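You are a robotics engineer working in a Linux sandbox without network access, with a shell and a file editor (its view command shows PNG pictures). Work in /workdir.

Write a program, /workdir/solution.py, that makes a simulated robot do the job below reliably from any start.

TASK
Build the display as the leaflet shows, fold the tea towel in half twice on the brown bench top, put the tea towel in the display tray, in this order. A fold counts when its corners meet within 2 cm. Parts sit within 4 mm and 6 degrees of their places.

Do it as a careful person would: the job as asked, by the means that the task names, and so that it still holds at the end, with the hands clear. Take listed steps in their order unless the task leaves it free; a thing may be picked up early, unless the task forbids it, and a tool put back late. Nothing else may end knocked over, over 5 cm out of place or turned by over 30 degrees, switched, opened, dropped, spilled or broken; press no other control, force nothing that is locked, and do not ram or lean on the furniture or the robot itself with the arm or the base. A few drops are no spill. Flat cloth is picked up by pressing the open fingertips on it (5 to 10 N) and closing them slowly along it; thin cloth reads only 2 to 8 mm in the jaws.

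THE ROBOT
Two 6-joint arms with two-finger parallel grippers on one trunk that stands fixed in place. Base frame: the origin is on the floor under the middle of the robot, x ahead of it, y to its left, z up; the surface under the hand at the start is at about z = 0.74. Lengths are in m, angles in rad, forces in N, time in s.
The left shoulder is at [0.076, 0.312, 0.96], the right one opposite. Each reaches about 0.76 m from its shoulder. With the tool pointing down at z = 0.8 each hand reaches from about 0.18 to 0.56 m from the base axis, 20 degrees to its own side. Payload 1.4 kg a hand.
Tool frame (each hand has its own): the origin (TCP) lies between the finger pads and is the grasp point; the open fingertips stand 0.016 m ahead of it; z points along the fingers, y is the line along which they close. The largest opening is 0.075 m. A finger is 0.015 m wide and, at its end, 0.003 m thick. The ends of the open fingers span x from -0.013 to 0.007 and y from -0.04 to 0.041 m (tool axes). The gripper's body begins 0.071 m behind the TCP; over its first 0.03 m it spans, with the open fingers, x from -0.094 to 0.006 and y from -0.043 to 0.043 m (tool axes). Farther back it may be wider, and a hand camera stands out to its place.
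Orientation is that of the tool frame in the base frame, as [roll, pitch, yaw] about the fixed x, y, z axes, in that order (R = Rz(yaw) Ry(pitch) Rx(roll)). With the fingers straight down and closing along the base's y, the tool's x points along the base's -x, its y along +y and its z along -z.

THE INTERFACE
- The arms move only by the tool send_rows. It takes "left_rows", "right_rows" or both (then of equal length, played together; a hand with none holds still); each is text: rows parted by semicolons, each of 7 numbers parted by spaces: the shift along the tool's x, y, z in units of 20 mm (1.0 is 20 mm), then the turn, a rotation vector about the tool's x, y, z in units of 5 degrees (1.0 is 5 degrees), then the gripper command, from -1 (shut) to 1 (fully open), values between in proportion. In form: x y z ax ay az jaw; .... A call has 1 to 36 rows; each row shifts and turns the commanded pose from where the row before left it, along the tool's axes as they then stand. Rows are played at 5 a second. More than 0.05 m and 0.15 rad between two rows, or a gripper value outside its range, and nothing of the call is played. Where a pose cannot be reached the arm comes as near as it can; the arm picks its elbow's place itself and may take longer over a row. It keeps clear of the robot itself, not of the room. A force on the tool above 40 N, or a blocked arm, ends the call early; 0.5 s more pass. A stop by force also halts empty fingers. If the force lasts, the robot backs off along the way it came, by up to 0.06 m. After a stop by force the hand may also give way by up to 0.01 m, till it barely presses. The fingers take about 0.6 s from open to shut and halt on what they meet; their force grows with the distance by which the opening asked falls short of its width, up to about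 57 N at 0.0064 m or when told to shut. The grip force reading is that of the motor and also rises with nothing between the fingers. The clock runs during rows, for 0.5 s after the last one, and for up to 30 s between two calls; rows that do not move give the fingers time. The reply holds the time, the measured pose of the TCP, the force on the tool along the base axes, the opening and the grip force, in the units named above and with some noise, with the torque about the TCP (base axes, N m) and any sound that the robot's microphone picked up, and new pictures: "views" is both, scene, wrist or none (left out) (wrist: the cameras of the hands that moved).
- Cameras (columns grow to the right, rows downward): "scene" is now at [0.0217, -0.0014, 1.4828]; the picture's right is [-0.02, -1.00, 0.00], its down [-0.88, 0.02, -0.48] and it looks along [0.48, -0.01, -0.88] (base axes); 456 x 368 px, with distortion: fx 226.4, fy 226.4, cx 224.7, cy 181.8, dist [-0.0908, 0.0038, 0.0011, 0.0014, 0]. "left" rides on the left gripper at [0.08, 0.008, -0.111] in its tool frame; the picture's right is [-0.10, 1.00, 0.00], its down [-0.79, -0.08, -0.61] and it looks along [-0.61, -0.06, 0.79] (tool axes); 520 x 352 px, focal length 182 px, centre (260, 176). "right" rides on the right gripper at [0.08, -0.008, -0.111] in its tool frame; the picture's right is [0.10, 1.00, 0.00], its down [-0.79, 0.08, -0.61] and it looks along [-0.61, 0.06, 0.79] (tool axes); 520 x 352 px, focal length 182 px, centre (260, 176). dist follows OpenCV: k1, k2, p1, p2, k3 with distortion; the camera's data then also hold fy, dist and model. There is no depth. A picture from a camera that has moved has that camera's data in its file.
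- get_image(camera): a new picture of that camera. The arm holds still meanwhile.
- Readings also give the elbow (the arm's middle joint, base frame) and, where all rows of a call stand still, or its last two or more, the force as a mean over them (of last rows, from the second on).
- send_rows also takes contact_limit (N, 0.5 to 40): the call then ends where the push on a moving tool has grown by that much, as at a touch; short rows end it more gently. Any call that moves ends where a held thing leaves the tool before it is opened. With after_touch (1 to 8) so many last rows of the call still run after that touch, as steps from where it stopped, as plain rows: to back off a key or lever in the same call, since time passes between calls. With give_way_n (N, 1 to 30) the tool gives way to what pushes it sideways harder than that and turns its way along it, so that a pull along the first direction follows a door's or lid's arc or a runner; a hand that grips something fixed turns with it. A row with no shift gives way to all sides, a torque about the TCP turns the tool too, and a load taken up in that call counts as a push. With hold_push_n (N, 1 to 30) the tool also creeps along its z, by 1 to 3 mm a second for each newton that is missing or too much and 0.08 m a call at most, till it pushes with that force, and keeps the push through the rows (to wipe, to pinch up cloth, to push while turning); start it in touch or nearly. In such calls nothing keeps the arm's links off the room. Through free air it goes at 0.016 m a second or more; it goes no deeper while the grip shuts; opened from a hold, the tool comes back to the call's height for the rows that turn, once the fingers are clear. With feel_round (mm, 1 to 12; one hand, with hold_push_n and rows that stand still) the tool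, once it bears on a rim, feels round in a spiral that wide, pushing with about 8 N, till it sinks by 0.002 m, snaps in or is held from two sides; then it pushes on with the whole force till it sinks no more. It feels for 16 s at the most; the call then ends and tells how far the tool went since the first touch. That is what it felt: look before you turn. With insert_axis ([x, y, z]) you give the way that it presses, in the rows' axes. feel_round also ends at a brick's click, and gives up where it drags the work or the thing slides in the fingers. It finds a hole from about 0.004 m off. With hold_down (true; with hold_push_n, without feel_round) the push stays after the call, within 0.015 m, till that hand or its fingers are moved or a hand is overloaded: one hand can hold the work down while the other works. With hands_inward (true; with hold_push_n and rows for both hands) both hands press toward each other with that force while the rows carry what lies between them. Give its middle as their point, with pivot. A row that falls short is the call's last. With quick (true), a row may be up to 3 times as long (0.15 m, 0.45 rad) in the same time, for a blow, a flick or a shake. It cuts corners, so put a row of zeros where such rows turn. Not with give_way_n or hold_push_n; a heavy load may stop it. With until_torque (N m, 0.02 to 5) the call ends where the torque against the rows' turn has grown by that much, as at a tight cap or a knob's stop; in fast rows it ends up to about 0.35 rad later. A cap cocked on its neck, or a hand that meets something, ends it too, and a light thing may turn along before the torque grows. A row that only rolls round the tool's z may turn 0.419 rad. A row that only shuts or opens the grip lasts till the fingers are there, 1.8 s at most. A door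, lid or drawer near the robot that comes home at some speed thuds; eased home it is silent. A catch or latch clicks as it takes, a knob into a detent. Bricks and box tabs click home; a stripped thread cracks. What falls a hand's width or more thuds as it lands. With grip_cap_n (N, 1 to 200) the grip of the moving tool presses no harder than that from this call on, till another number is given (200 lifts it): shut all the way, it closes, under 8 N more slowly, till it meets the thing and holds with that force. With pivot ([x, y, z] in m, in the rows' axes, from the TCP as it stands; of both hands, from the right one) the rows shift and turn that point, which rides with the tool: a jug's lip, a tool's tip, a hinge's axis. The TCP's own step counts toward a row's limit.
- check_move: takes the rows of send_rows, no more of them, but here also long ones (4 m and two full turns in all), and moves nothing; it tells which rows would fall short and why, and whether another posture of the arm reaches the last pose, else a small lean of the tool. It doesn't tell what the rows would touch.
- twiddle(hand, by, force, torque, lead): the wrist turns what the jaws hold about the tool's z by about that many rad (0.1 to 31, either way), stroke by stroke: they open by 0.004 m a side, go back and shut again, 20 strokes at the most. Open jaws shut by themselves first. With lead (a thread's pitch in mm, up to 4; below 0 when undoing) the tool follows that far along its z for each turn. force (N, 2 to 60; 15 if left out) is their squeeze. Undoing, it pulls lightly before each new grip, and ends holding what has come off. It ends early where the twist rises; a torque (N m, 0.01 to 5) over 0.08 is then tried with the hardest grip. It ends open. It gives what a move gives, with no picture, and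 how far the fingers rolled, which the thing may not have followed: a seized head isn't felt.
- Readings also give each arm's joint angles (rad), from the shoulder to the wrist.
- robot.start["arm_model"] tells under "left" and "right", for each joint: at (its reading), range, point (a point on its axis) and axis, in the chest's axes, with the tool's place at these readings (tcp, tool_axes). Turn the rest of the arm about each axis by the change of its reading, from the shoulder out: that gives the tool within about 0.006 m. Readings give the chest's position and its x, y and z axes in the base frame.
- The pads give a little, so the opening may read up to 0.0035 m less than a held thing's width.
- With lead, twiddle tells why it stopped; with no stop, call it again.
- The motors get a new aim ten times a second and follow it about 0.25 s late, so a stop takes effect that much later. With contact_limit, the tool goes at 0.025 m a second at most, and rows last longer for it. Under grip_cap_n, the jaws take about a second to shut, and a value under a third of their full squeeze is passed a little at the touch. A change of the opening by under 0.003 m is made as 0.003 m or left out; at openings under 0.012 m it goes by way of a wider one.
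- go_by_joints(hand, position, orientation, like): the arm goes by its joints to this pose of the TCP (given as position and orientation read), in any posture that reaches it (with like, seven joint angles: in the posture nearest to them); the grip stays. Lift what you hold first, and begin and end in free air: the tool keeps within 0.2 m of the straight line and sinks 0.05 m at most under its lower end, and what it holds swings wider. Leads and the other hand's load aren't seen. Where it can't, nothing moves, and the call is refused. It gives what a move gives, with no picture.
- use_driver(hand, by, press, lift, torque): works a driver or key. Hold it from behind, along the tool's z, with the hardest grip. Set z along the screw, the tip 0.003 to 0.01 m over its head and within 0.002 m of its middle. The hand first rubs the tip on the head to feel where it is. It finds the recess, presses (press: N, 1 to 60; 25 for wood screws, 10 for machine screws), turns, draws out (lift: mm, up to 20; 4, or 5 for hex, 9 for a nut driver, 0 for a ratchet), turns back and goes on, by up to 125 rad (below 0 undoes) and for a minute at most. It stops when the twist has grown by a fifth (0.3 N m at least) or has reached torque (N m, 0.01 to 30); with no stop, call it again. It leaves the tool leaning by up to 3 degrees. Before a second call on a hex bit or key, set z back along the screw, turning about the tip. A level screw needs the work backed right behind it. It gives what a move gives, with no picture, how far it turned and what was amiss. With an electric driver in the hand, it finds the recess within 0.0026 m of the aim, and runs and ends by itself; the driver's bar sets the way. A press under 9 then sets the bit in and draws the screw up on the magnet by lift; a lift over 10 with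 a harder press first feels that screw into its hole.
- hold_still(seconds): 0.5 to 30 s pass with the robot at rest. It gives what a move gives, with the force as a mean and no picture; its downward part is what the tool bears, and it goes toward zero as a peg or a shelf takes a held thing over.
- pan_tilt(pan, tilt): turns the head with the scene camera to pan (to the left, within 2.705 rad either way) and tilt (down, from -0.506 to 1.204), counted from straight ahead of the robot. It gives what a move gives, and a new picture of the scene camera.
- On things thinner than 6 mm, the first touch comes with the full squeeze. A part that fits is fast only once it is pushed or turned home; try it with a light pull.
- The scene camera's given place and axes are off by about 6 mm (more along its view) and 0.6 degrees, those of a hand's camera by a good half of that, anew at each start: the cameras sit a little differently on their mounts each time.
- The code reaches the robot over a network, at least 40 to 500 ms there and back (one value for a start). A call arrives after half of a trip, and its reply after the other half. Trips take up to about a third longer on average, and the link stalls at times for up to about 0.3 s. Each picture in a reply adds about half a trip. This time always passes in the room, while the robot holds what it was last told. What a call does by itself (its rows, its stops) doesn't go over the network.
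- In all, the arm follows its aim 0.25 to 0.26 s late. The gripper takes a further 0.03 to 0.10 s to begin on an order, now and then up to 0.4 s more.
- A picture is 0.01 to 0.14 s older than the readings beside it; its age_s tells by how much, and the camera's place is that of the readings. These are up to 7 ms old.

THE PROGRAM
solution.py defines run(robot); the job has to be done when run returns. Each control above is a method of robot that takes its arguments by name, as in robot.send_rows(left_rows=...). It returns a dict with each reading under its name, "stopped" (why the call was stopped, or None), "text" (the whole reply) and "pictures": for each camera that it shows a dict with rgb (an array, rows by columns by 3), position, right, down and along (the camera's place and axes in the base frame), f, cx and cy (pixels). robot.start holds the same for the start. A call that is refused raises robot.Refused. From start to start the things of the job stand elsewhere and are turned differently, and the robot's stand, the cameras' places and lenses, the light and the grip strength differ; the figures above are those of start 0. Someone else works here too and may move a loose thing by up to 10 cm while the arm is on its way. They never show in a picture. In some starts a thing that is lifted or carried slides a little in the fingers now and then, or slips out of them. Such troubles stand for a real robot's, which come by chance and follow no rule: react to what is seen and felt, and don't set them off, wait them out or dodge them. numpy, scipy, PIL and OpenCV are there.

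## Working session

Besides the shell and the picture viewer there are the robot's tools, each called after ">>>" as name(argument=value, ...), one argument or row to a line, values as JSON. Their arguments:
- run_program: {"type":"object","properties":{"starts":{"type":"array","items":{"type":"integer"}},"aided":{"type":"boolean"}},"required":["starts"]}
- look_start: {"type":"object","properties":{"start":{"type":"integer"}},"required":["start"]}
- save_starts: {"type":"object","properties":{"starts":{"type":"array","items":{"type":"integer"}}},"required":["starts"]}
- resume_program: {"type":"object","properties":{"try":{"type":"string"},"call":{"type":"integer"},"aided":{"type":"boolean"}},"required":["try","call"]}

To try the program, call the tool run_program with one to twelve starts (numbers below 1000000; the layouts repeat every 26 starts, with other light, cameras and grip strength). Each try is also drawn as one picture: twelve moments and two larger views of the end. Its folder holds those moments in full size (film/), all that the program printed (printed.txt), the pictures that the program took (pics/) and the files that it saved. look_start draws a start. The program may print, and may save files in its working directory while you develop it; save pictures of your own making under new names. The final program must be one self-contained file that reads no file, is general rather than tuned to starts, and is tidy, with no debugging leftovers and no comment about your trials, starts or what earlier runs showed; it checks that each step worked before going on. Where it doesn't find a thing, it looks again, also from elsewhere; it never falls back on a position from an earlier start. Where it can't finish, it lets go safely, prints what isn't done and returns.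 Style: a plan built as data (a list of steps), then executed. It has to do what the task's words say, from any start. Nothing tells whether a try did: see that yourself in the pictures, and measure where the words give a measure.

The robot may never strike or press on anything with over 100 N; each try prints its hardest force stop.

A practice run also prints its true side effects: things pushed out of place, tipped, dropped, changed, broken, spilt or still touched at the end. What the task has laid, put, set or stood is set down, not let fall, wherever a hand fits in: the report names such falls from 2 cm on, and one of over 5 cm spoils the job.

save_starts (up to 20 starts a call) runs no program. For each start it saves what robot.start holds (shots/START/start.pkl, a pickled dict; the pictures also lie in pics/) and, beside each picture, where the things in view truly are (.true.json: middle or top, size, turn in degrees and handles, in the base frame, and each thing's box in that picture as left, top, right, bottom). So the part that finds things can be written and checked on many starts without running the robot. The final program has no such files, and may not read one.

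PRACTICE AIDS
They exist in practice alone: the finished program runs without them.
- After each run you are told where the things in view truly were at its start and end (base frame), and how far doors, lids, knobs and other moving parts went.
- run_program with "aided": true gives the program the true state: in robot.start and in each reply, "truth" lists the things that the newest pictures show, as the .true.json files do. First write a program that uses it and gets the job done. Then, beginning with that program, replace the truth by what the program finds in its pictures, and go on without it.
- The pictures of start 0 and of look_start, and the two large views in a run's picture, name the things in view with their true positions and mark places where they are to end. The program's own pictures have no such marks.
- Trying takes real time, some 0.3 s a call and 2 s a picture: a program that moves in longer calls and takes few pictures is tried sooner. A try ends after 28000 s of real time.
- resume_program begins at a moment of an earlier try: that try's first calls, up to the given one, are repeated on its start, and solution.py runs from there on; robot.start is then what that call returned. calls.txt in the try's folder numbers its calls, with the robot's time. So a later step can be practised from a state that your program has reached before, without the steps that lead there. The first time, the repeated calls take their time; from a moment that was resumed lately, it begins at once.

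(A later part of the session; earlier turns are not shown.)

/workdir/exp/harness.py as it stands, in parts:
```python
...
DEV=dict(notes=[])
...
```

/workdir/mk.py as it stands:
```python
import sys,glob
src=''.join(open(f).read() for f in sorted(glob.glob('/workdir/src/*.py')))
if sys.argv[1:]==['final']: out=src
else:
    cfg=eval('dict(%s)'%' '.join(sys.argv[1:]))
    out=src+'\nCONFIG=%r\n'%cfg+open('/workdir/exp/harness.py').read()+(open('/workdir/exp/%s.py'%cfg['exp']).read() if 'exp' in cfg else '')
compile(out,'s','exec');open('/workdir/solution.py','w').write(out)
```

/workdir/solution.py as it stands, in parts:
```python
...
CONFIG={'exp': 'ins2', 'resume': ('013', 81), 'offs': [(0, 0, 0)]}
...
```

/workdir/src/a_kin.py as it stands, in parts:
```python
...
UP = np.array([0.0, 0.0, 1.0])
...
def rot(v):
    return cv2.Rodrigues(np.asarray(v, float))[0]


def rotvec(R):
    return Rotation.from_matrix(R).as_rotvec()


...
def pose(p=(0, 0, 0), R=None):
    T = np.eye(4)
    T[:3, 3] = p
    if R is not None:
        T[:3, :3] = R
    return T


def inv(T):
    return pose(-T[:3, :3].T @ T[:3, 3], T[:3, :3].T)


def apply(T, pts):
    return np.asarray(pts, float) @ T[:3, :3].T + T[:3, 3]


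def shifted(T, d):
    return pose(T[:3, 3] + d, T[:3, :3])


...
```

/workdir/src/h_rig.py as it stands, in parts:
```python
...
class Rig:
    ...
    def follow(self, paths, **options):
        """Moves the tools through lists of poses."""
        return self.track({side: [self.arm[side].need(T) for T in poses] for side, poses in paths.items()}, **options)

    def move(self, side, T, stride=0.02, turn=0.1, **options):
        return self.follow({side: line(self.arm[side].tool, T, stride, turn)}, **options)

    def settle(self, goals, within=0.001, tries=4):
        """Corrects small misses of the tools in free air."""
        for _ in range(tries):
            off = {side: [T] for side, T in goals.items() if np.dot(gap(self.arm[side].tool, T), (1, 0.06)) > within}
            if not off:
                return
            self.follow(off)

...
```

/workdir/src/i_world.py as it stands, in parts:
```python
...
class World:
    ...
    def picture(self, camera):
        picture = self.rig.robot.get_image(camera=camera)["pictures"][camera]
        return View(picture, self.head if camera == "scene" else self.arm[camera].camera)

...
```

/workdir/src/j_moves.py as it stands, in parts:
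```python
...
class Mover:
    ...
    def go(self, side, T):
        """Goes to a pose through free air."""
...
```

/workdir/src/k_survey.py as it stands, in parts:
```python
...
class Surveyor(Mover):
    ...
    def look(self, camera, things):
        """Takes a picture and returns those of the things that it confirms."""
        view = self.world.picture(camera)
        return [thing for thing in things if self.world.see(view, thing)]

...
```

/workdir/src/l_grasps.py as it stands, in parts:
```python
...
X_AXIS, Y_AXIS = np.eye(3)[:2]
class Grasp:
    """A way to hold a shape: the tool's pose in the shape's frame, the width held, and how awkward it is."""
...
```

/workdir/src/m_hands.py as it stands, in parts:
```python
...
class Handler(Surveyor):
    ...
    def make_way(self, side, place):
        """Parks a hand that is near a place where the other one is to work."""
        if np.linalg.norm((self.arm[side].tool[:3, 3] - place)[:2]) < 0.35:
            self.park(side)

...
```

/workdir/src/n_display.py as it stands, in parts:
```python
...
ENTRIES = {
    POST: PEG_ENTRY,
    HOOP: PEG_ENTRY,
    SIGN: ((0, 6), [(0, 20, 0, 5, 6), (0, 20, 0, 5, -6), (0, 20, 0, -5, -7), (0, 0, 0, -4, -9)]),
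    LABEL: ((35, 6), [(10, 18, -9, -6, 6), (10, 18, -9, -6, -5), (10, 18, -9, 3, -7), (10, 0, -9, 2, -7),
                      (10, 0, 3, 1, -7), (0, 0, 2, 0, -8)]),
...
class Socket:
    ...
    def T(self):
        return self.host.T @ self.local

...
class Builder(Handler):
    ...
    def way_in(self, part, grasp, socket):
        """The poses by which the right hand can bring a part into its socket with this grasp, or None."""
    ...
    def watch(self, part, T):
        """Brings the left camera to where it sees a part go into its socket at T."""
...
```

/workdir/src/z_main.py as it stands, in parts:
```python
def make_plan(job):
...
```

```bash
cd /workdir && cat src/j_moves.py src/k_survey.py src/l_grasps.py src/m_hands.py
```

```text
OTHER = {"left": "right", "right": "left"}
SIGHT = np.array([-np.sin(0.26), 0, np.cos(0.26)])
EYE = np.array([0.08, 0, -0.111])


def viewpoint(target, distance, heading, tilt):
    """The tool pose at which the hand's camera sees a target just past the fingers."""
    R = tool_axes(heading, tilt)
    return pose(target - R @ (SIGHT * distance + EYE), R)


def drawn_back(T, distance):
    return T @ pose([0, 0, -distance])


class Mover:
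    """Moves the arms through the room without touching what is known to be there."""

    def __init__(self, world):
        self.world, self.rig, self.arm = world, world.rig, world.arm

    def held(self, side):
        return [thing for thing in self.world.things if thing.parent is self.arm[side].hand]

    def obstacles(self, side, ignore=(), other_arm=True):
        other, held = self.arm[OTHER[side]], self.held(side)
        things = [s for thing in self.world.things if thing not in ignore and thing not in held for s in thing.solids]
        return things + BENCH + BEAM + (other.solids(other.q, other.width) if other_arm else [])

    def room(self, side, q, obstacles, width=None, enough=0.03, load=True):
        """The least distance of the arm, and what it holds, from the obstacles at these joint angles."""
        arm = self.arm[side]
        solids = arm.solids(q, arm.width if width is None else width)
        held = [s for thing in self.held(side) if load for s in placed(thing.shape.solids, arm.tool_at(q) @ thing.local)]
        return min(clearance(solids[:-1] + held, obstacles, enough), clearance(solids[:-3] + held, solids[-1:], enough))

    def fits(self, side, T, obstacles, margin, ease=0.06, **options):
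        arm = self.arm[side]
        return arm.ease(T) > ease and self.room(side, arm.solve(T), obstacles, enough=margin, **options) >= margin

    def within_reach(self, side, T):
        """The pose, drawn in toward the shoulder as far as needed."""
        inward = unit((arm_base(side) - T[:3, 3]) * (1, 1, 0))
        for _ in range(20):
            if self.arm[side].ease(T) > 0.1:
                break
            T = shifted(T, inward * 0.015)
        return T

    def route(self, side, T):
        """A clear way to a pose, as joint angles, or None."""
        arm, obstacles, rng = self.arm[side], self.obstacles(side), np.random.default_rng(0)
        ends = [arm.q, arm.need(T)]
        poses = [arm.tool, T]
        rooms = [self.room(side, q, obstacles) for q in ends]

        def clear(q):
            away = [np.dot(gap(arm.tool_at(q), P), (1, 0.05)) for P in poses]
            need = min(0.025, *(room - 0.003 + 0.3 * d for room, d in zip(rooms, away)))
            return self.room(side, q, obstacles, enough=max(need, 0.001)) >= need

        detours = [[]] + [[shifted(poses[0], UP * a), shifted(T, UP * b)]
                          for a, b in ((0.04, 0.04), (0.1, 0.03), (0.03, 0.1), (0.1, 0.1), (0.17, 0.17))]
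        for _ in range(60):
            between = shifted(blend(*poses, rng.uniform(0.2, 0.8)), rng.normal((0, 0, 0.12), 0.08))
            detours.append([shifted(poses[0], UP * rng.uniform(0, 0.12)), between, shifted(T, UP * rng.uniform(0, 0.12))])
        for detour in detours:
            detour = [self.within_reach(side, P) for P in detour]
            if any(arm.ease(P) < 0.02 for P in detour):
                continue
            stops, path = [ends[0]] + [arm.solve(P) for P in detour] + [ends[1]], []
            for a, b in zip(stops, stops[1:]):
                count = 1 + int(max(gap(arm.tool_at(a), arm.tool_at(b))[0] / 0.03, np.abs(b - a).max() / 0.1))
                path += list(np.linspace(a, b, count + 1)[1:])
            if all(clear(q) for q in path[::3] + path[1::3] + path[2::3]):
                return path
        return None

    def go(self, side, T):
        """Goes to a pose through free air."""
        if not self.arm[side].aim_known:
            self.rig.resync(side)
        path = self.route(side, T)
        if path is None:
            raise Trouble(f"no clear way for the {side} arm")
        before = path[-2] if len(path) > 1 else self.arm[side].q
        path[-1:] = [before + (path[-1] - before) * share for share in (0.6, 0.9, 1.0)]
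        if not self.rig.track({side: path}):
            raise Trouble(f"the {side} arm was stopped: {self.rig.stopped}")

    def park(self, side):
        """Takes a hand out to its own side, clear of the head's view."""
        self.go(side, pose([0.36, -0.56 * SIDE[side], 1.1], tool_axes(-0.35 * SIDE[side], 1.3)))

    def viewpoints(self, side, target, wishes, more_obstacles=()):
        """Clear poses near the wished (distance, heading from the shoulder's, tilt) that look at a target."""
        outward, obstacles = heading_of(target - arm_base(side)), self.obstacles(side) + list(more_obstacles)
        for distance, heading, tilt in wishes:
            for more in (0, 0.04, 0.08, 0.14):
                T = self.within_reach(side, viewpoint(target, distance + more, outward + heading, tilt + more))
                if self.fits(side, T, obstacles, 0.03):
                    yield T
                    break


CALIBRATION_VIEWS = [(0.3, 0, 0.6), (0.27, 0.9, 0.35), (0.27, 0, -0.15), (0.27, -0.9, 0.35), (0.24, 0, 0.2)]
BLOCK_PLACES = (0.05, -0.06, -0.015)


class Surveyor(Mover):
    """Looks for things and keeps track of them."""

    def look(self, camera, things):
        """Takes a picture and returns those of the things that it confirms."""
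        view = self.world.picture(camera)
        return [thing for thing in things if self.world.see(view, thing)]

    def calibrate_cameras(self):
        self.rig.set_jaws({side: OPENING for side in SIDE})
        for side in SIDE:
            self.park(side)
            for turn in (0.3, -0.6, 0.9, None):
                if self.world.sight_fingertips(side):
                    break
                if turn is None:
                    raise Trouble(f"the {side} fingertips cannot be made out")
                self.go(side, self.arm[side].tool @ pose(R=rx(turn * 0.5) @ ry(0.1)))

    def fill_block(self, view):
        """Tells the block's ends apart by the hoop, and puts the hoop and the posts in their holes."""
        world, block = self.world, self.world.block
        scores = [rate(view, HOOP, block.T @ pose([s * BLOCK_PLACES[0], 0, 0.004]), np.zeros((1, 6)), [], 1.2)[0]
                  for s in (1, -1)]
        if scores[1] > scores[0]:
            block.reset(None, block.T @ pose(R=rz(np.pi)), STANDING)
        for thing, x in zip([world.hoop, *world.posts], BLOCK_PLACES):
            thing.put(block, block.T @ pose([x, 0, 0.004]), SEATED, SEATED)

    def find_missing(self, view):
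        world = self.world
        if world.towel is None and not world.find_towel(view):
            return
        middle = np.r_[(world.towel.min(0) + world.towel.max(0)) / 2, BENCH_Z]
        if not world.leaflet.known:
            behind = lattice((0.28, 0.46), (-0.08, 0.08), (0.133, 0.133), (3, 3, 1)) + middle
            world.find(view, world.leaflet, middle, 1.0, seeds=behind)
        for thing in (world.tray, world.block, world.sign, world.label):
            if not thing.known and world.find(view, thing, middle, 0.72) and thing is world.block:
                self.fill_block(view)

    def missing(self):
        return [thing.name for thing in self.world.things[1:] if not thing.known] + ["towel"] * (self.world.towel is None)

    def survey(self):
        """Finds everything with the head, or else with the hands' cameras."""
        world = self.world
        for pan in (0.0, 0.3, -0.3):
            self.find_missing(world.turn_head(pan, 1.1))
            if not self.missing():
                break
        if pan:
            world.turn_head(0.0, 1.1)
        for side in SIDE:
            for y in (0.45, 0.25) if self.missing() else ():
                for T in self.viewpoints(side, np.array([0.45, -SIDE[side] * y, BENCH_Z]), [(0.42, 0, 0.3)]):
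                    self.go(side, T)
                    self.find_missing(world.picture(side))
        if self.missing():
            raise Trouble("not found: " + ", ".join(self.missing()))

    def calibrate_arm(self, side):
        """Looks at the things on one side from several postures, which shows the joints' offsets."""
        world = self.world
        things = [world.tray] if side == "right" else [world.block, world.sign, world.label, world.hoop, *world.posts]
        target = np.mean([thing.middle for thing in things[:4]], 0)
        good = 0
        for T in self.viewpoints(side, target, CALIBRATION_VIEWS):
            self.go(side, T)
            good += bool(self.look(side, things))
        if good < 2:
            raise Trouble(f"the {side} camera recognises too little")

    def confirm(self, camera, thing):
        """Makes sure in a new picture that a thing is where it is believed, or finds it close by."""
        world, view = self.world, self.world.picture(camera)
        hosts = [thing]
        while isinstance(hosts[0].parent, Thing):
            hosts.insert(0, hosts[0].parent)
        seen = [world.see(view, host) for host in hosts]
        if seen[0] is False and hosts[0].parent is None and not seen[-1]:
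            before = hosts[0].T
            if world.find(view, hosts[0], hosts[0].middle, 0.16):
                if hosts[0] is not world.tray and hosts[0].T[:3, 0] @ before[:3, 0] < 0:
                    hosts[0].put(None, hosts[0].T @ pose(R=rz(np.pi)), STANDING, STANDING)
                seen = [world.see(view, host) for host in hosts]
        if seen[-1] is False:
            raise Trouble(f"the {thing.name} is not where it was")

    def locate(self, thing):
        self.confirm("scene", thing)


PAD = 0.011
X_AXIS, Y_AXIS = np.eye(3)[:2]


class Grasp:
    """A way to hold a shape: the tool's pose in the shape's frame, the width held, and how awkward it is."""

    def __init__(self, T, width, cost=0.0):
        self.T, self.width, self.cost = T, width, cost
        self.aim, self.opening = T, min(OPENING, width + 0.026)

    def askew(self, angle):
        """This grasp begun at an angle, for a thing that turns into it as the fingers shut."""
        grasp = Grasp(self.T, self.width, self.cost + 1.5 + abs(angle))
        grasp.aim, grasp.opening = pose(R=rz(angle)) @ self.T, 0.06
        return grasp


def fan(point, closing, approach, tilts, width, cost):
    """Grasps with the pads at a point and the camera to either side, tilted (degrees) about the closing line."""
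    out = []
    for y in (closing, -closing):
        for tilt in np.radians(tilts):
            z = rot(-y * tilt) @ approach
            T = pose(point - z * PAD, np.column_stack([np.cross(y, z), y, z]))
            out.append(Grasp(T, width, cost + 0.3 * (tilt - 0.05) ** 2))
    return out


def board_grasps(thickness, height, aside):
    """Across a board's faces from above, and across its height for when it lies flat."""
    out = [g for x in (0, -aside, aside)
           for g in fan((x, 0, height - 0.016), Y_AXIS, -UP, range(-45, 76, 15), thickness, 0.5 * bool(x))]
    return out + [g for x in (-aside, aside) for s in (-1, 1)
                  for g in fan((x, s * (thickness / 2 - 0.008), height / 2), UP, s * Y_AXIS, range(-30, 46, 15), height, 1.0)]


def all_grasps():
    label = board_grasps(0.012, 0.046, 0.022) + fan((0, 0, 0.03), X_AXIS, -UP, range(-30, 76, 15), 0.07, 2.0)
    post = [g for a in np.arange(12) * np.pi / 12 for z, tilts in ((0.097, (0, 30, 50, 70, 90, -90)), (0.06, (-55,)))
            for g in fan((0, 0, z), rz(a) @ X_AXIS, -UP, tilts, 2 * DOWEL, 0.0)]
    hoop = (fan((0, 0, 0.068), Y_AXIS, -UP, range(-60, 61, 15), 0.008, 0.0)
            + fan((0, 0, 0.057), X_AXIS, -UP, range(-90, 91, 15), 0.062, 0.4)
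            + [g for x in (-0.014, 0.014) for g in fan((x, 0, 0.057), Y_AXIS, -UP, range(-90, 91, 15), 0.008, 0.2)])
    hoop += [g.askew(angle) for g in hoop if g.cost < 0.3 for angle in (-0.6, -0.35, 0.35, 0.6)]
    grasps = {LABEL: label, SIGN: board_grasps(0.02, 0.05, 0.035), POST: post, HOOP: hoop}
    return {shape: sorted((g for g in some if clearance(placed(PALM, g.T), placed(shape.solids, pose())) > 0.005),
                          key=lambda g: g.cost) for shape, some in grasps.items()}


GRASPS = all_grasps()
TRAY_GRASPS = [g for point, closing, width in
               [((x, y, 0.018), X_AXIS, 0.006) for x in (-0.1145, 0.1145) for y in (-0.08, 0, 0.07)]
               + [((x, -0.159, 0.018), Y_AXIS, 0.006) for x in (-0.05, 0.05)]
               for g in fan(point, closing, -UP, range(-30, 46, 15), width, 0.0)]


GRIPPED = spread(np.array([2.5, 0.4, 2.5]), np.array([1.2, 2.5, 1.2]))
SLIDING = spread(np.array([5, 0.4, 6]), np.array([2, 9, 2]))
LOOSE = 0.012
SET_DOWN = spread(np.array([2, 2, 0.7]), np.array([1.5, 1.5, 3]))


class Handler(Surveyor):
    """Picks things up, hands them over and sets them down."""

    def holder(self, thing):
        return next((side for side in SIDE if thing in self.held(side)), None)

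    def can_hold(self, side, thing, grasp, T, margin=0.005, leaving=False):
        """Whether a hand can come to a thing at T for this grasp, or else leave it there."""
        G, width = (grasp.T, min(OPENING, grasp.width + LOOSE)) if leaving else (grasp.aim, grasp.opening)
        poses = [drawn_back(T @ G, back) for back in (0, 0.04)]
        if min(self.arm[side].ease(P) for P in poses) < 0.08:
            return False
        obstacles = self.obstacles(side, [thing], other_arm=False)
        return all(self.fits(side, P, obstacles, margin, width=width, load=False) for P in poses)

    def can_lift(self, side, T, height):
        return self.arm[side].ease(shifted(T, UP * height)) > 0.03

    def grip(self, side, thing, grasp):
        """Shuts the fingers on a thing, which from then on rides with the hand."""
        arm = self.arm[side]
        self.rig.set_jaws({side: 0.0}, rows=2 + int((grasp.opening - grasp.width) / 0.008))
        if not -0.005 < arm.width - grasp.width < 0.004:
            self.let_go(side, grasp.opening)
            raise Trouble(f"the {side} hand missed the {thing.name}")
        G = grasp.T @ inv(thing.T @ grasp.aim) @ arm.tool
        R = G[:3, :3]
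        axis = np.cross(R[:, 1], grasp.T[:3, 1])
        G = pose(G[:3, 3] - grasp.T[:3, 1] * ((G[:3, 3] - grasp.T[:3, 3]) @ grasp.T[:3, 1]), rot(axis) @ R)
        T, pads = arm.tool @ inv(G), apply(arm.tool, UP * PAD)
        thing.put(arm.hand, T, *(doubt_about(pads, arm.tool[:3, :3], doubt, T) for doubt in (GRIPPED, SLIDING)))
        arm.holding = arm.width

    def let_go(self, side, opening, back=0.05):
        """Opens the fingers and draws the hand away from where it held."""
        arm = self.arm[side]
        self.rig.set_jaws({side: opening}, rows=4, rest=2)
        self.rig.move(side, drawn_back(arm.tool, back), 0.012, free=arm.aim_known)

    def come_to(self, side, thing, grasp):
        """Brings the open fingers round a thing, watching it on the way."""
        arm = self.arm[side]
        if abs(arm.width - grasp.opening) > 0.004:
            self.rig.set_jaws({side: grasp.opening})
        for _ in range(3):
            before = thing.T
            self.go(side, self.stand_off(side, before @ grasp.aim, 0.07))
            self.confirm(side, thing)
            if gap(before, thing.T)[0] < 0.015:
                break
        if not self.can_hold(side, thing, grasp, thing.T, 0.001):
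            raise Trouble(f"the {thing.name} is not to be had this way")
        self.rig.move(side, drawn_back(thing.T @ grasp.aim, 0.035), 0.012)
        self.confirm(side, thing)
        self.rig.settle({side: drawn_back(thing.T @ grasp.aim, 0.035)}, 0.0015 if grasp.opening < OPENING else 0.0007)
        self.rig.move(side, thing.T @ grasp.aim, 0.008)
        self.rig.settle({side: thing.T @ grasp.aim}, 0.0015, 2)

    def stand_off(self, side, T, farthest):
        """The pose drawn back along the fingers, as far as there is room."""
        obstacles = self.obstacles(side)
        poses = [drawn_back(T, back) for back in np.arange(farthest, 0.04, -0.01)]
        return next((P for P in poses if self.fits(side, P, obstacles, 0.006)), drawn_back(T, 0.04))

    def pick(self, side, thing, grasp):
        arm, height = self.arm[side], 0.04
        self.make_way(OTHER[side], thing.middle)
        self.come_to(side, thing, grasp)
        self.grip(side, thing, grasp)
        self.rig.move(side, shifted(arm.tool, UP * height), 0.006)
        self.check_hold(side, thing)

    def check_hold(self, side, thing):
        """Makes sure that a thing is still in the fingers, and sees how it sits there."""
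        if self.arm[side].width < self.arm[side].holding - 0.004:
            raise Trouble(f"the {thing.name} has left the fingers")
        self.look(side, [thing])

    def make_way(self, side, place):
        """Parks a hand that is near a place where the other one is to work."""
        if np.linalg.norm((self.arm[side].tool[:3, 3] - place)[:2]) < 0.35:
            self.park(side)

    def carry_to(self, side, thing, T):
        self.go(side, T @ inv(thing.local))
        self.check_hold(side, thing)

    def set_down(self, side, thing, T):
        arm = self.arm[side]
        self.make_way(OTHER[side], T[:3, 3])
        self.carry_to(side, thing, shifted(T, UP * 0.03))
        self.rig.move(side, shifted(T, UP * 0.008) @ inv(thing.local), 0.008)
        self.rig.settle({side: shifted(T, UP * 0.008) @ inv(thing.local)}, 0.0015, 2)
        self.rig.move(side, shifted(T, -UP * 0.006) @ inv(thing.local), 0.003, free=False)
        T, opening = shifted(T, (thing.T - T)[:3, 3] * (1, 1, 0)), min(OPENING, arm.width + 0.026)
        thing.put(None, T, *(doubt_about(T[:3, 3], np.eye(3), doubt, T) for doubt in (SET_DOWN, STANDING + SET_DOWN)))
        self.let_go(side, opening)
        self.look(side, [thing])

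    def hands_clear(self, given, taken, margin):
        """Whether the right hand can come to, and the left one leave, a thing that both hold in these ways."""
        stages = ((0, given.width, 0, taken.opening), (0, given.opening, 0, taken.width),
                  (0, given.width, 0.035, taken.opening), (0.035, given.opening, 0, taken.width))
        return all(clearance(hand_solids("left", drawn_back(given.T, a), wa),
                             hand_solids("right", drawn_back(taken.T, b), wb), margin) >= margin for a, wa, b, wb in stages)

    def meeting(self, thing, given, taken):
        """A pose in the air at which a thing can pass from the left hand to the right one, or None."""
        grasps, rated = {"left": given, "right": taken}, []
        for k, R in enumerate(Rotation.random(600, 0).as_matrix()):
            T = pose(np.array([0.34 + 0.04 * (k % 3), 0, 0.88 + 0.04 * (k % 2)]) - R @ thing.shape.middle, R)
            if all(self.arm[side].ease(T @ g.T) > 0.15 for side, g in grasps.items()):
                rated.append((sum(self.arm[side].comfort(T @ g.T) for side, g in grasps.items()) + 0.1 * R[2, 2], T))
        for _, T in sorted(rated, key=lambda entry: -entry[0])[:6]:
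            if all(self.can_hold(side, thing, g, T, 0.025) for side, g in grasps.items()):
                left, right = (self.arm[s].solids(self.arm[s].solve(T @ g.T), g.opening) for s, g in grasps.items())
                if min(clearance(left[-4:], right), clearance(left, right[-4:])) > 0.025:
                    return T
        return None

    def hand_over(self, thing, taken, T):
        """Passes a thing from the left hand to the right one."""
        left = self.arm["left"]
        self.make_way("right", T[:3, 3])
        self.carry_to("left", thing, T)
        opening = min(OPENING, left.width + 0.026)
        self.come_to("right", thing, taken)
        self.grip("right", thing, taken)
        self.let_go("left", opening, 0.06)
        self.check_hold("right", thing)
```

```bash
cd /workdir && cat src/n_display.py src/z_main.py exp/harness.py exp/ins.py exp/ins2.py; cat ov.py
```

```text
LABEL_DEPTH, POST_DEPTH, SIGN_DEPTH, HOOP_DEPTH = 0.014, 0.02, 0.02, 0.018
WATCH_VIEWS = [(0.19, heading, tilt) for heading in (-0.9, -0.6, -0.3, 0, 0.4) for tilt in (1.3, 1.0)]


# Ways into a tight socket: the corner that leads (mm), then stages of its lean along and across (degrees) and of
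# its shift along, across and up (mm). It dips in askew, slides to the socket's wall, and is stood up against that.
PEG_ENTRY = ((0, 6), [(0, 20, 0, -5, 6), (0, 20, 0, -5, -4), (0, 20, 0, 3, -6), (0, 0, 0, 3, -8)])
ENTRIES = {
    POST: PEG_ENTRY,
    HOOP: PEG_ENTRY,
    SIGN: ((0, 6), [(0, 20, 0, 5, 6), (0, 20, 0, 5, -6), (0, 20, 0, -5, -7), (0, 0, 0, -4, -9)]),
    LABEL: ((35, 6), [(10, 18, -9, -6, 6), (10, 18, -9, -6, -5), (10, 18, -9, 3, -7), (10, 0, -9, 2, -7),
                      (10, 0, 3, 1, -7), (0, 0, 2, 0, -8)]),
}


class Socket:
    """The place of a part: its pose on the thing that takes it, and how deep it goes in there."""

    def __init__(self, host, point, depth):
        self.host, self.local, self.depth = host, pose(np.array(point) - UP * depth), depth

    @property
    def T(self):
        return self.host.T @ self.local

    def entry(self, shape, turn, axes):
        """A part's poses on its way in, relative to the socket; `axes` are the directions along and across."""
        corner, stages = ENTRIES[shape]
        corner = np.array(corner) @ axes / 1000
        poses = [pose(corner + np.array(stage[2:4]) @ axes / 1000 + UP * (self.depth + stage[4] / 1000),
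                      rot(np.cross(UP, np.radians(stage[:2]) @ axes))) @ pose(-corner) for stage in stages]
        return [T @ pose(R=rz(turn)) for T in poses + [pose(-UP * 0.003)]]


class Builder(Handler):
    """Moves the tray and fits the parts of the display."""

    def tray_path(self, goal):
        """Poses that slide the tray to a goal, swerving to the right round the towel."""
        tray, towel = self.world.tray, self.world.towel
        start = pose([*tray.T[:2, 3], BENCH_Z], rz(heading_of(tray.T[:3, 0])))
        poses = line(start, goal, 0.012, 0.06)
        edge = towel[:, 1].min() - 0.02
        over = np.array([max(0, apply(T, TRAY.corners)[:, 1].max() - edge) for T in poses])
        first = shifted(start, -Y_AXIS * over[0])
        return line(start, first, 0.012) + [shifted(T, -Y_AXIS * d) for T, d in zip(poses, over)]

    def move_tray(self, goal):
        tray, arm = self.world.tray, self.arm["right"]
        for _ in range(4):
            self.locate(tray)
            distance, angle = gap(tray.T, goal)
            if distance < 0.02 and angle < 0.1:
                return
            path = self.tray_path(goal)
            for count in (len(path), len(path) * 2 // 3, len(path) // 3):
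                poses = [tray.T] + path[:count][::-3]
                rated = [(min(min(arm.ease(T @ g.T) for T in poses), 0.3) - 0.3 * g.cost, g) for g in TRAY_GRASPS]
                grasp = next((g for ease, g in sorted(rated, key=lambda entry: -entry[0])
                              if ease > 0.03 and self.can_hold("right", tray, g, tray.T, 0.008)), None)
                if grasp:
                    self.drag_tray(grasp, goal, count / len(path))
                    break
        raise Trouble("the tray does not get to its place")

    def drag_tray(self, grasp, goal, share):
        tray, arm = self.world.tray, self.arm["right"]
        self.come_to("right", tray, grasp)
        self.rig.set_jaws({"right": 0.0}, rows=5)
        path, G = self.tray_path(goal), inv(tray.T) @ arm.tool
        G = inv(pose([*tray.T[:2, 3], BENCH_Z], rz(heading_of(tray.T[:3, 0])))) @ arm.tool
        if arm.width > 0.002:
            self.rig.follow({"right": [T @ G for T in path[:round(len(path) * share)]]}, free=False)
            T = arm.tool @ inv(G)
            tray.put(None, pose([*T[:2, 3], BENCH_Z], rz(heading_of(T[:3, 0]))), STANDING + SET_DOWN / 9, STANDING)
        self.let_go("right", grasp.opening, 0.07)
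        self.look("right", [tray])

    def building_place(self):
        towel = self.world.towel
        return pose([max(0.36, towel[:, 0].min() + 0.09), towel[:, 1].min() - 0.06 - RAIL_Y, BENCH_Z])

    def way_in(self, part, grasp, socket):
        """The poses by which the right hand can bring a part into its socket with this grasp, or None."""
        arm, turns = self.arm["right"], 24 if part.shape is POST else 2
        obstacles = self.obstacles("right", [part], other_arm=False)
        for turn in sorted(np.arange(turns) * 2 * np.pi / turns,
                           key=lambda turn: -arm.comfort(socket.T @ pose(R=rz(turn)) @ grasp.T))[:6]:
            seat = socket.T @ pose(R=rz(turn))
            if not self.can_hold("right", part, grasp, seat, 0.004, True):
                continue
            if part.shape in (POST, HOOP):
                ways = [(X_AXIS, s * unit(rz(turn) @ np.cross(grasp.T[:3, 1], UP))) for s in (1, -1)]
            else:
                ways = [(a * X_AXIS, b * Y_AXIS) for a in (1, -1) for b in (1, -1)]
            entries = [socket.entry(part.shape, turn, np.array(axes)) for axes in ways]
            for entry in sorted(entries, key=lambda e: (e[0] @ grasp.T)[2, 2] - arm.comfort(socket.T @ e[0] @ grasp.T)):
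                tools = [socket.T @ T @ grasp.T for T in entry]
                if self.can_lift("right", tools[0], 0.02) and all(
                        self.fits("right", T, obstacles, 0.002, width=grasp.width, load=False) for T in tools[:-1]):
                    return entry
        return None

    def holds(self, part, T, sides=("right", "left")):
        """The ways in which a part can be picked up from T."""
        return [(side, g) for side in sides for g in GRASPS[part.shape]
                if self.can_hold(side, part, g, T) and self.can_lift(side, T @ g.aim, 0.035)]

    def relay_places(self, part, rest):
        """Free poses between the arms at which a part can be set down and taken up again."""
        near = self.world.towel[:, 0].min() + 0.02 + 0.3 * np.ptp(part.shape.corners, axis=0).max()
        others = [s for thing in self.world.things if thing is not part for s in thing.solids]
        for yaw in np.radians([0, 180, 25, -25, 155, 205, 55, -55, 125, 235, 90, 270]):
            for dx, y in ((0, 0), (0, 0.07), (0, -0.07), (0.06, 0)):
                T = pose([max(0.33, near) + dx, y, BENCH_Z + 0.001], rz(yaw)) @ rest
                if clearance(placed(part.shape.solids, T), others) >= 0.03:
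                    yield T

    def way_on(self, part, holds, socket):
        """The best of these holds for getting a part to its socket, and the move that follows it; or None."""
        for side, grasp in holds:
            if side == "right" and self.way_in(part, grasp, socket) is not None:
                return side, grasp, (self.insert, part, socket)
        fitting = cache(lambda grasp: self.way_in(part, grasp, socket) is not None)
        if part.shape in (LABEL, SIGN):
            finals = [g for g in GRASPS[part.shape] if g.cost < 0.3 and fitting(g)]
            places = [T for T in self.relay_places(part, pose()) if any(self.can_hold("right", part, g, T) for g in finals)]
            for side, grasp in holds:
                for T in places:
                    if self.can_hold(side, part, grasp, T, leaving=True) and self.can_lift(side, T @ grasp.T, 0.04):
                        return side, grasp, (self.set_down, side, part, T)
        pairs = [(grasp, final) for side, grasp in holds if side == "left" for final in GRASPS[part.shape]
                 if final.cost < 1.3 and np.linalg.norm((grasp.T - final.T) @ (0, 0, PAD, 1)) > 0.012]
        for margin in (0.015, 0.007):
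            for grasp, final in sorted(pairs, key=lambda pair: pair[0].cost + pair[1].cost):
                if fitting(final) and self.hands_clear(grasp, final, margin):
                    T = self.meeting(part, grasp, final)
                    if T is not None:
                        return "left", grasp, (self.hand_over, part, final, T)
        return None

    def fit(self, part, socket):
        """Brings a part from wherever it is into its socket."""
        for _ in range(8):
            side = self.holder(part)
            if side:
                holds = [(side, Grasp(inv(part.local), self.arm[side].width))]
            else:
                self.locate(part)
                if part.parent is socket.host:
                    return
                holds = self.holds(part, part.T)
            way = self.way_on(part, holds, socket)
            if way is None:
                raise Trouble(f"no way to get the {part.name} to its place")
            if side:
                way[2][0](*way[2][1:])
            else:
                self.pick(way[0], part, way[1])
        raise Trouble(f"the {part.name} does not get to its place")

    def watch(self, part, T):
        """Brings the left camera to where it sees a part go into its socket at T."""
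        left, right = self.arm["left"], self.arm["right"]
        tool = T @ inv(part.local)
        busy = [s for P in (shifted(tool, UP * 0.03), tool, drawn_back(tool, 0.04))
                for s in right.solids(right.need(P), right.width + LOOSE)]
        screens = [(s, P, 0.003) for s, P in right.solids(right.q, right.width)]
        marks = apply(part.T, part.shape.corners * (1, 1, 0.15))
        rated = []
        for P in self.viewpoints("left", T[:3, 3] + UP * 0.03, WATCH_VIEWS, busy):
            eye = (P @ left.camera.local)[:3, 3]
            sights = [unit((e - T[:3, 3]) * (1, 1, 0)) for e in (eye, right.camera.T[:3, 3])]
            rated.append((0.3 * abs(np.cross(*sights)[2]) - hidden(eye, marks, screens).mean()
                          - 2 * np.linalg.norm(eye - T[:3, 3]), P))
        if rated:
            self.go("left", max(rated, key=lambda entry: entry[0])[1])

    def insert(self, part, socket):
        arm, world = self.arm["right"], self.world
        entry = self.way_in(part, Grasp(inv(part.local), arm.width), socket)
        seat = pose(R=entry[-1][:3, :3])
        things = [thing for thing in world.things if world.tray in (thing, thing.parent)] + [part]

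        def tool_for(T):
            return socket.T @ T @ inv(part.local)

        self.make_way("left", socket.T[:3, 3])
        self.go("right", shifted(tool_for(entry[0]), UP * 0.015))
        self.check_hold("right", part)
        self.watch(part, socket.T @ seat)
        self.look("left", things)
        self.look("right", things)
        self.rig.move("right", tool_for(entry[0]), 0.005)
        self.rig.settle({"right": tool_for(entry[0])}, 0.0015, 2)
        self.slide_in(part, socket, entry)
        if (part.T - socket.T)[2, 3] > 0.3 * socket.depth:
            self.look("left", things)
            self.rig.move("right", shifted(arm.tool, UP * 0.03), 0.005, free=False)
            return
        part.put(socket.host, socket.T @ seat, SEATED, SEATED)
        self.let_go("right", arm.width + LOOSE)
        self.look("left", things)

    def slide_in(self, part, socket, entry):
        poses = [T for A, B in zip(entry, entry[1:]) for T in line(A, B, 0.0015, 0.025)]
        self.rig.follow({"right": [socket.T @ T @ inv(part.local) for T in poses]}, free=False)
        D = inv(socket.T) @ part.T @ inv(pose(R=entry[-1][:3, :3]))
        print("   in", (D[:3, 3] * 1000).round(1), np.degrees(rotvec(D[:3, :3])).round(1), self.arm["right"].force)


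def make_plan(job):
    world = job.world
    tray, sign = world.tray, world.sign
    holes = [Socket(tray, (x, RAIL_Y, RAIL_Z), POST_DEPTH) for x in (HOLE_X, -HOLE_X)]
    return [
        ("calibrate the hand cameras", job.calibrate_cameras),
        ("find the things", job.survey),
        ("calibrate the left arm", job.calibrate_arm, "left"),
        ("calibrate the right arm", job.calibrate_arm, "right"),
        ("set the tray up for building", lambda: job.move_tray(job.building_place())),
        ("fit the label", job.fit, world.label, Socket(tray, (0, RAIL_Y, RAIL_Z), LABEL_DEPTH)),
        ("fit the first post", job.fit, world.posts[0], holes[0]),
        ("fit the second post", job.fit, world.posts[1], holes[1]),
        ("fit the sign", job.fit, sign, Socket(tray, (0, RAIL_Y, RAIL_Z - POST_DEPTH + 0.11), SIGN_DEPTH)),
        ("fit the hoop", job.fit, world.hoop, Socket(sign, (0, 0, 0.05), HOOP_DEPTH)),
    ]


Job = Builder


def carry_out(job, entry):
    name, action, *arguments = entry
    action(*arguments)
    return True


# ---- development harness ----
import pickle,os,re,glob,traceback
np.set_printoptions(precision=3, suppress=True, linewidth=190)
NAME={'tray':'display tray','post block':'post block','sign':'dark green sign','label':'cream label block','hoop':'little woven hoop','first post':'sign post','second post':'sign post'}
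class Spy:
    def __init__(s,robot,n): s.robot,s.n,s.start,s.Refused,s.pending,s.truth,s.t,s.log=robot,n,robot.start,robot.Refused,None,None,0,[]
    def flush(s):
        if s.pending:
            v,n,cam=s.pending;s.pending=None;w=DEV['job'].world
            s.log.append(dict(n=n,cam=cam,rgb=v.rgb.astype(np.uint8),T=v.T,f=v.f,centre=v.centre,dist=v.dist,truth=s.truth,notes=DEV['notes'],towel=w.towel,
                things={t.name:t.T for t in w.things if t.known},tools={h:(a.tool,a.width) for h,a in w.arm.items()},extra=DEV.pop('extra',None)))
            DEV['notes']=[]
    def __getattr__(s,name):
        def call(**k):
            s.flush();r=getattr(s.robot,name)(**k);s.n+=1;s.t=r.get('time_s',s.t);s.truth=r.get('truth',s.truth)
            if r.get('stopped'): print('  [%d] stopped: %s'%(s.n,str(r['stopped'])[:150]))
            return r
        return call
DEV=dict(notes=[])
def dev_names():
    out={k:v for k,v in globals().items() if isinstance(v,(type,Shape))}
    out['spy']=DEV['spy'];return out
def dev_save():
    names={id(v):k for k,v in dev_names().items()}
    class P(pickle.Pickler):
        def persistent_id(s,o): return names.get(id(o))
    with open('state_%d.pkl'%DEV['spy'].n,'wb') as f: P(f).dump((DEV['job'],DEV['step']))
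def dev_load(path):
    names=dev_names()
    class U(pickle.Unpickler):
        def persistent_load(s,k): return names[k]
    return U(open(path,'rb')).load()
def dev_wrap(cls,name,before=None,after=None):
    f=getattr(cls,name)
    def g(*a,**k):
        if before: before(*a)
        r=f(*a,**k)
        if after: after(r,*a)
        return r
    setattr(cls,name,g)
def dev_err(thing):
    c=[t for t in DEV['spy'].truth or [] if t['name']==NAME.get(thing.name) and 'centre' in t]
    if not c: return ''
    t=min(c,key=lambda t:np.linalg.norm(thing.middle-t['centre']))
    return '%s yaw %.0f tilt %.0f/%s'%(((thing.middle-t['centre'])*1000).round().astype(int),(np.degrees(heading_of(thing.T[:3,0]))-t['yaw']+90)%180-90,np.degrees(np.arccos(min(1,thing.T[2,2]))),t.get('tilt'))
def _pic(v,w,*a): DEV['spy'].pending=(v,DEV['spy'].n,a[0] if isinstance(a[0],str) else 'scene')
dev_wrap(World,'picture',after=_pic);dev_wrap(World,'turn_head',after=_pic)
def _match(r,m,*a): DEV.setdefault('m',[]).append('q%.2f s%.2f n%d'%(m.quality,m.score,m.count))
dev_wrap(Match,'__init__',after=_match)
def _see(r,w,v,t):
    if r is not None: DEV['notes'].append('%s %s %s u%.0f %s'%(t.name,r,'|'.join(DEV.get('m',[])[-2:]),getattr(w.belief,'surprise',0),dev_err(t)))
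    DEV['m']=[]
dev_wrap(World,'see',after=_see)
def _act(name):
    def f(job,*a):
        if CONFIG.get('verbose',1): print(' %d %.0fs %s'%(DEV['spy'].n,DEV['spy'].t,name),*[x if isinstance(x,str) else x.name for x in a if isinstance(x,(str,Thing))])
        dev_save()
    return f
for _n in CONFIG.get('acts','pick set_down hand_over insert drag_tray').split(): dev_wrap(Job,_n,before=_act(_n))
def run(robot):
    res=CONFIG.get('resume');spy=DEV['spy']=Spy(robot,res[1] if res else 0);t0=time.time()
    if res: job,first=dev_load(glob.glob('/workdir/runs/%s*/state_%d.pkl'%res)[0])
    else: job,first=Job(World(spy)),0
    DEV['job']=job;first=CONFIG.get('first',first)
    try:
        if 'experiment' in globals(): DEV['step']=first;return experiment(job)
        plan=make_plan(job)
        for k,step_ in list(enumerate(plan))[first:CONFIG.get('last',99)+1]:
            if k in CONFIG.get('skip',()): continue
            DEV['step']=k;dev_save()
            if CONFIG.get('verbose',1)>1: print('%d %.0fs == %d %s'%(spy.n,spy.t,k,step_[0]))
            if not carry_out(job,step_): break
            DEV['step']=k+1;dev_save()
    except Exception: print(spy.n,traceback.format_exc()[-700:])
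    finally:
        spy.flush();pickle.dump(spy.log,open('log.pkl','wb'));print('calls',spy.n,'sim %.0fs real %.0fs'%(spy.t,time.time()-t0))
def experiment(job):
    _,_,part,socket=make_plan(job)[DEV['step']];rng=np.random.default_rng(1);arm=job.arm['right'];w=job.world
    entry=job.way_in(part,Grasp(inv(part.local),arm.width),socket);seat=pose(R=entry[-1][:3,:3])
    things=[t for t in w.things if w.tray in (t,t.parent)]+[part]
    tool=lambda T:socket.T@T@inv(part.local)
    job.make_way('left',socket.T[:3,3]);job.go('right',shifted(tool(entry[0]),UP*0.015));job.watch(part,socket.T@seat)
    for off in CONFIG['offs']:
        job.look('left',things);job.look('right',things)
        e=[shifted(T,np.array(off)/1000) for T in entry];print(off,end='')
        job.rig.move('right',tool(e[0]),0.005);job.rig.settle({'right':tool(e[0])},0.0015,2)
        job.slide_in(part,socket,e);w.picture('left')
        job.rig.move('right',shifted(arm.tool,UP*0.035),0.004,free=False);job.rig.move('right',shifted(tool(entry[0]),UP*0.015),0.005)
def experiment(job):
    _,_,part,socket=make_plan(job)[DEV['step']];arm=job.arm['right'];w=job.world
    entry=job.way_in(part,Grasp(inv(part.local),arm.width),socket);seat=pose(R=entry[-1][:3,:3])
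    things=[t for t in w.things if w.tray in (t,t.parent)]+[part]
    tool=lambda T:socket.T@T@inv(part.local)
    job.make_way('left',socket.T[:3,3]);job.go('right',shifted(tool(entry[0]),UP*0.015));job.watch(part,socket.T@seat)
    for off in CONFIG['offs']:
        job.look('left',things);job.look('right',things)
        e=[shifted(T,np.array(off)/1000) for T in entry];print(off)
        job.rig.move('right',tool(e[0]),0.005);job.rig.settle({'right':tool(e[0])},0.0015,2)
        for A,B in zip(e,e[1:]):
            job.rig.follow({'right':[tool(T) for T in line(A,B,0.0015,0.025)]},free=False)
            D=inv(socket.T)@part.T
            print('  want',(B[:3,3]*1000).round(1),'miss',((D-B)[:3,3]*1000).round(1),np.degrees(rotvec(D[:3,:3]@B[:3,:3].T)).round(1),arm.force)
            w.picture('left');w.picture('right')
        job.rig.move('right',shifted(arm.tool,UP*0.035),0.004,free=False);job.rig.move('right',shifted(tool(entry[0]),UP*0.015),0.005)
"""ov.py RUN cols scale n[:x0,y0,x1,y1]...  (n = call number, or a-b range); no n: list notes. RAW=1: no overlay"""
from lib import *
import os
SH={'leaflet':LEAFLET,'tray':TRAY,'post block':BLOCK,'sign':SIGN,'label':LABEL,'hoop':HOOP,'first post':POST,'second post':POST}
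class Cam: pass
def load(run): return pickle.load(open(sorted(glob.glob(f'runs/{run}*/log.pkl'))[0],'rb'))
def view_of(e):
    c=Cam();c.T=e['T'];return View(dict(rgb=e['rgb'],f=e['f'][0],fy=e['f'][1],cx=e['centre'][0]+.5,cy=e['centre'][1]+.5,dist=e['dist']),c)
def draw(e,scale,crop=None):
    v=view_of(e);im=cv2.resize(e['rgb'][:,:,::-1],None,fx=scale,fy=scale,interpolation=cv2.INTER_CUBIC)
    if not os.environ.get('RAW'):
        for name,T in e['things'].items():
            P,_=SH[name].outline(apply(inv(T),v.T[:3,3]));uv=v.project(apply(T,P))
            for p in np.rint((uv[v.shows(uv)]+.5)*scale-.5).astype(int): cv2.circle(im,tuple(map(int,p)),int(scale>1.9),(0,255,0),-1)
        for pts in (e.get('extra') or []):
            uv=v.project(np.atleast_2d(pts))
            for p in np.rint((uv[v.shows(uv)]+.5)*scale-.5).astype(int): cv2.circle(im,tuple(map(int,p)),1,(0,0,255),-1)
    if e['cam']!='scene': im=im[::-1,::-1]
    if crop: x0,y0,x1,y1=[int(c*scale) for c in crop];im=im[y0:y1,x0:x1]
    im=im.copy();cv2.putText(im,'%d %s'%(e['n'],e['cam']),(3,12),0,0.45,(0,0,255),1);return im
if __name__=='__main__':
    if len(sys.argv)<=3:
        lo,hi=map(int,sys.argv[2].split('-')) if len(sys.argv)>2 else (0,9999)
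        for e in load(sys.argv[1]):
            if lo<=e['n']<=hi: print(e['n'],e['cam'][0],'; '.join(e['notes']))
        sys.exit()
    ims=[]
    for run in sys.argv[1].split(','):
        L=load(run)
        for a in sys.argv[4:]:
            a,*c=a.split(':');crop=list(map(int,c[0].split(','))) if c else None
            if a.startswith('L'): sel=L[-int(a[1:]):][:1]
            else: lo,hi=(list(map(int,a.split('-')))*2)[:2];sel=[e for e in L if lo<=e['n']<=hi]
            ims+=[draw(e,float(sys.argv[3]),crop) for e in sel]
    cv2.imwrite('v/a.png',grid(ims,int(sys.argv[2]),1))
```

```bash
cd /workdir && cat > exp/ins3.py <<'E'
def experiment(job):
    _,_,part,socket=make_plan(job)[DEV['step']];arm=job.arm['right'];w=job.world
    entry=job.way_in(part,Grasp(inv(part.local),arm.width),socket);seat=pose(R=entry[-1][:3,:3])
    lean=np.cross(rotvec((entry[0]@inv(seat))[:3,:3]),UP);axes=np.array([X_AXIS*np.sign(lean[0]),Y_AXIS*np.sign(lean[1])])
    corner=np.array(ENTRIES[part.shape][0])@axes/1000;A=np.vstack([axes,UP])
    things=[t for t in w.things if w.tray in (t,t.parent)]+[part]
    def tool(l,at): return socket.T@pose(corner+np.array(at)@A/1000+UP*socket.depth,rot(np.cross(UP,np.radians(l)@axes)))@pose(-corner)@seat@inv(part.local)
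    def where(): return A@(apply(inv(socket.T)@part.T@inv(seat),corner)-corner-UP*socket.depth)*1000
    l0=CONFIG.get('l0',(10,20));s0=np.array(CONFIG.get('s0',(-6,-5,0)))
    job.make_way('left',socket.T[:3,3]);job.go('right',tool(l0,s0+(0,0,20)));job.watch(part,socket.T@seat)
    for off in CONFIG['offs']:
        job.look('left',things);job.look('right',things)
        s=s0+off;job.rig.move('right',tool(l0,s+(0,0,6)),0.005);job.rig.settle({'right':tool(l0,s+(0,0,6))},0.0015,2)
        job.rig.move('right',tool(l0,s+(0,0,-6)),0.003,free=False);out=[where()];l=np.array(l0)
        for l1,d in CONFIG['stages']:
            at=where();n=max(3,int(np.abs(l1-l).max()/2))
            if np.any(l1!=l): path=[tool(l+(l1-l)*(k+1)/n,at+d) for k in range(n)]
            else: path=[tool(l,at+np.array(d)*(k+1)/n) for k in range(n)]
            job.rig.follow({'right':path},free=False);l=np.array(l1);out.append(where())
        print(off,' '.join('%.0f,%.0f,%.1f'%tuple(o) for o in out));w.picture('left')
        job.rig.move('right',shifted(arm.tool,UP*0.035),0.004,free=False);job.rig.move('right',tool(l0,s0+(0,0,20)),0.005)
E
python3 mk.py "resume=('013',81),exp='ins3',offs=[(0,0,0),(2,2,0),(-2,2,0),(2,-2,0),(-2,-2,0),(0,0,0),(-3,0,0),(0,-3,0)],stages=[((10,20),(10,12,-4)),((10,20),(8,5,-7)),((10,0),(4,4,-8)),((10,0),(12,0,-4)),((0,0),(4,0,-6)),((0,0),(0,0,-12))]"
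```

```text
(no output)
```

>>> resume_program(
  try="013_start0",
  call=81,
  aided=true,
)

```text
start 0: the program ran to its end; ended at 326 s after 114 calls; force stops 0; side effects: td label is still touched; picture: runs/018_start0/film.png
truly, at the start (base frame, m): display tray middle [0.516, -0.34, 0.754], turned -53.0 degrees; sign post middle [0.56, 0.523, 0.799], turned 166.0 degrees; sign post middle [0.549, 0.48, 0.799], turned 166.0 degrees; dark green sign middle [0.363, 0.565, 0.765], turned 139.0 degrees; cream label block middle [0.317, 0.4, 0.763], turned -12.0 degrees; little woven hoop middle [0.534, 0.417, 0.788], turned -104.0 degrees; tea towel middle [0.445, 0.11, 0.741], its own corners [[0.279, -0.123, 0.741], [0.596, -0.127, 0.745], [0.604, 0.335, 0.741], [0.287, 0.338, 0.741]], 100% lying open; brown bench top top [0.63, 0.1, 0.74], turned -90.0 degrees; display tray top [0.506, -0.348, 0.745], turned -53.0 degrees; post block middle [0.546, 0.465, 0.751], turned -104.0 degrees
truly, at the end (base frame, m): display tray middle [0.362, -0.334, 0.754], turned -3.0 degrees; sign post middle [0.56, 0.523, 0.799], turned 166.0 degrees; sign post middle [0.549, 0.48, 0.799], turned 166.0 degrees; dark green sign middle [0.363, 0.565, 0.765], turned 139.0 degrees; cream label block middle [0.369, -0.187, 0.816], turned 0.0 degrees; little woven hoop middle [0.534, 0.417, 0.788], turned -104.0 degrees; tea towel middle [0.445, 0.11, 0.741], its own corners [[0.279, -0.123, 0.741], [0.596, -0.127, 0.745], [0.604, 0.335, 0.741], [0.287, 0.338, 0.741]], 100% lying open; brown bench top top [0.63, 0.1, 0.74], turned -90.0 degrees; display tray top [0.362, -0.346, 0.745], turned -3.0 degrees
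(0, 0, 0) -7,-5,-0.8 -1,2,-3.1 0,2,-4.3 -3,2,-11.5 -2,2,-12.7 -1,1,-1.5 -2,1,-1.7
(2, 2, 0) -3,-4,-2.1 -1,1,-3.5 -0,0,-3.9 -3,2,-11.6 -2,2,-13.6 -1,1,-13.8 -1,1,-14.6
(-2, 2, 0) -8,-4,-2.1 -5,1,-3.5 -4,1,-4.1 -3,2,-11.3 -3,2,-13.3 -1,2,-13.3 -1,2,-14.3
(2, -2, 0) -1,-8,-0.4 -0,1,-3.0 -0,1,-3.7 -3,2,-10.1 -2,3,-11.0 -0,2,-13.0 -1,2,-14.2
(-2, -2, 0) -7,-7,-0.7 -1,1,-2.6 -0,1,-3.8 -2,2,-9.7 -2,3,-10.4 -0,2,-12.9 -1,2,-14.0
(0, 0, 0) -6,-5,-1.4 -1,2,-2.4 0,1,-3.5 -2,3,-8.6 -1,3,-9.4 0,2,-12.9 -1,2,-13.7
(-3, 0, 0) -9,-5,-0.8 -4,1,-3.1 -3,1,-3.9 -3,3,-10.5 -2,3,-12.3 0,3,-12.6 -0,2,-13.5
(0, -3, 0) -5,-8,-0.5 -1,1,-2.7 0,1,-3.7 -2,2,-9.0 -1,3,-10.0 0,2,-12.6 -0,2,-13.7
calls 195 sim 326s real 261s
```

```bash
cd /workdir && python3 mk.py "resume=('013',81),exp='ins3',l0=(7,20),offs=[(0,0,0),(2,2,0),(-2,2,0),(2,-2,0),(-2,-2,0),(0,0,0),(-3,0,0),(0,-3,0),(4,0,0),(0,4,0)],stages=[((7,20),(12,12,-4)),((7,20),(10,4,-4)),((0,20),(6,5,-5)),((0,0),(0,5,-9)),((0,0),(0,0,-12))]"
```

```text
(no output)
```

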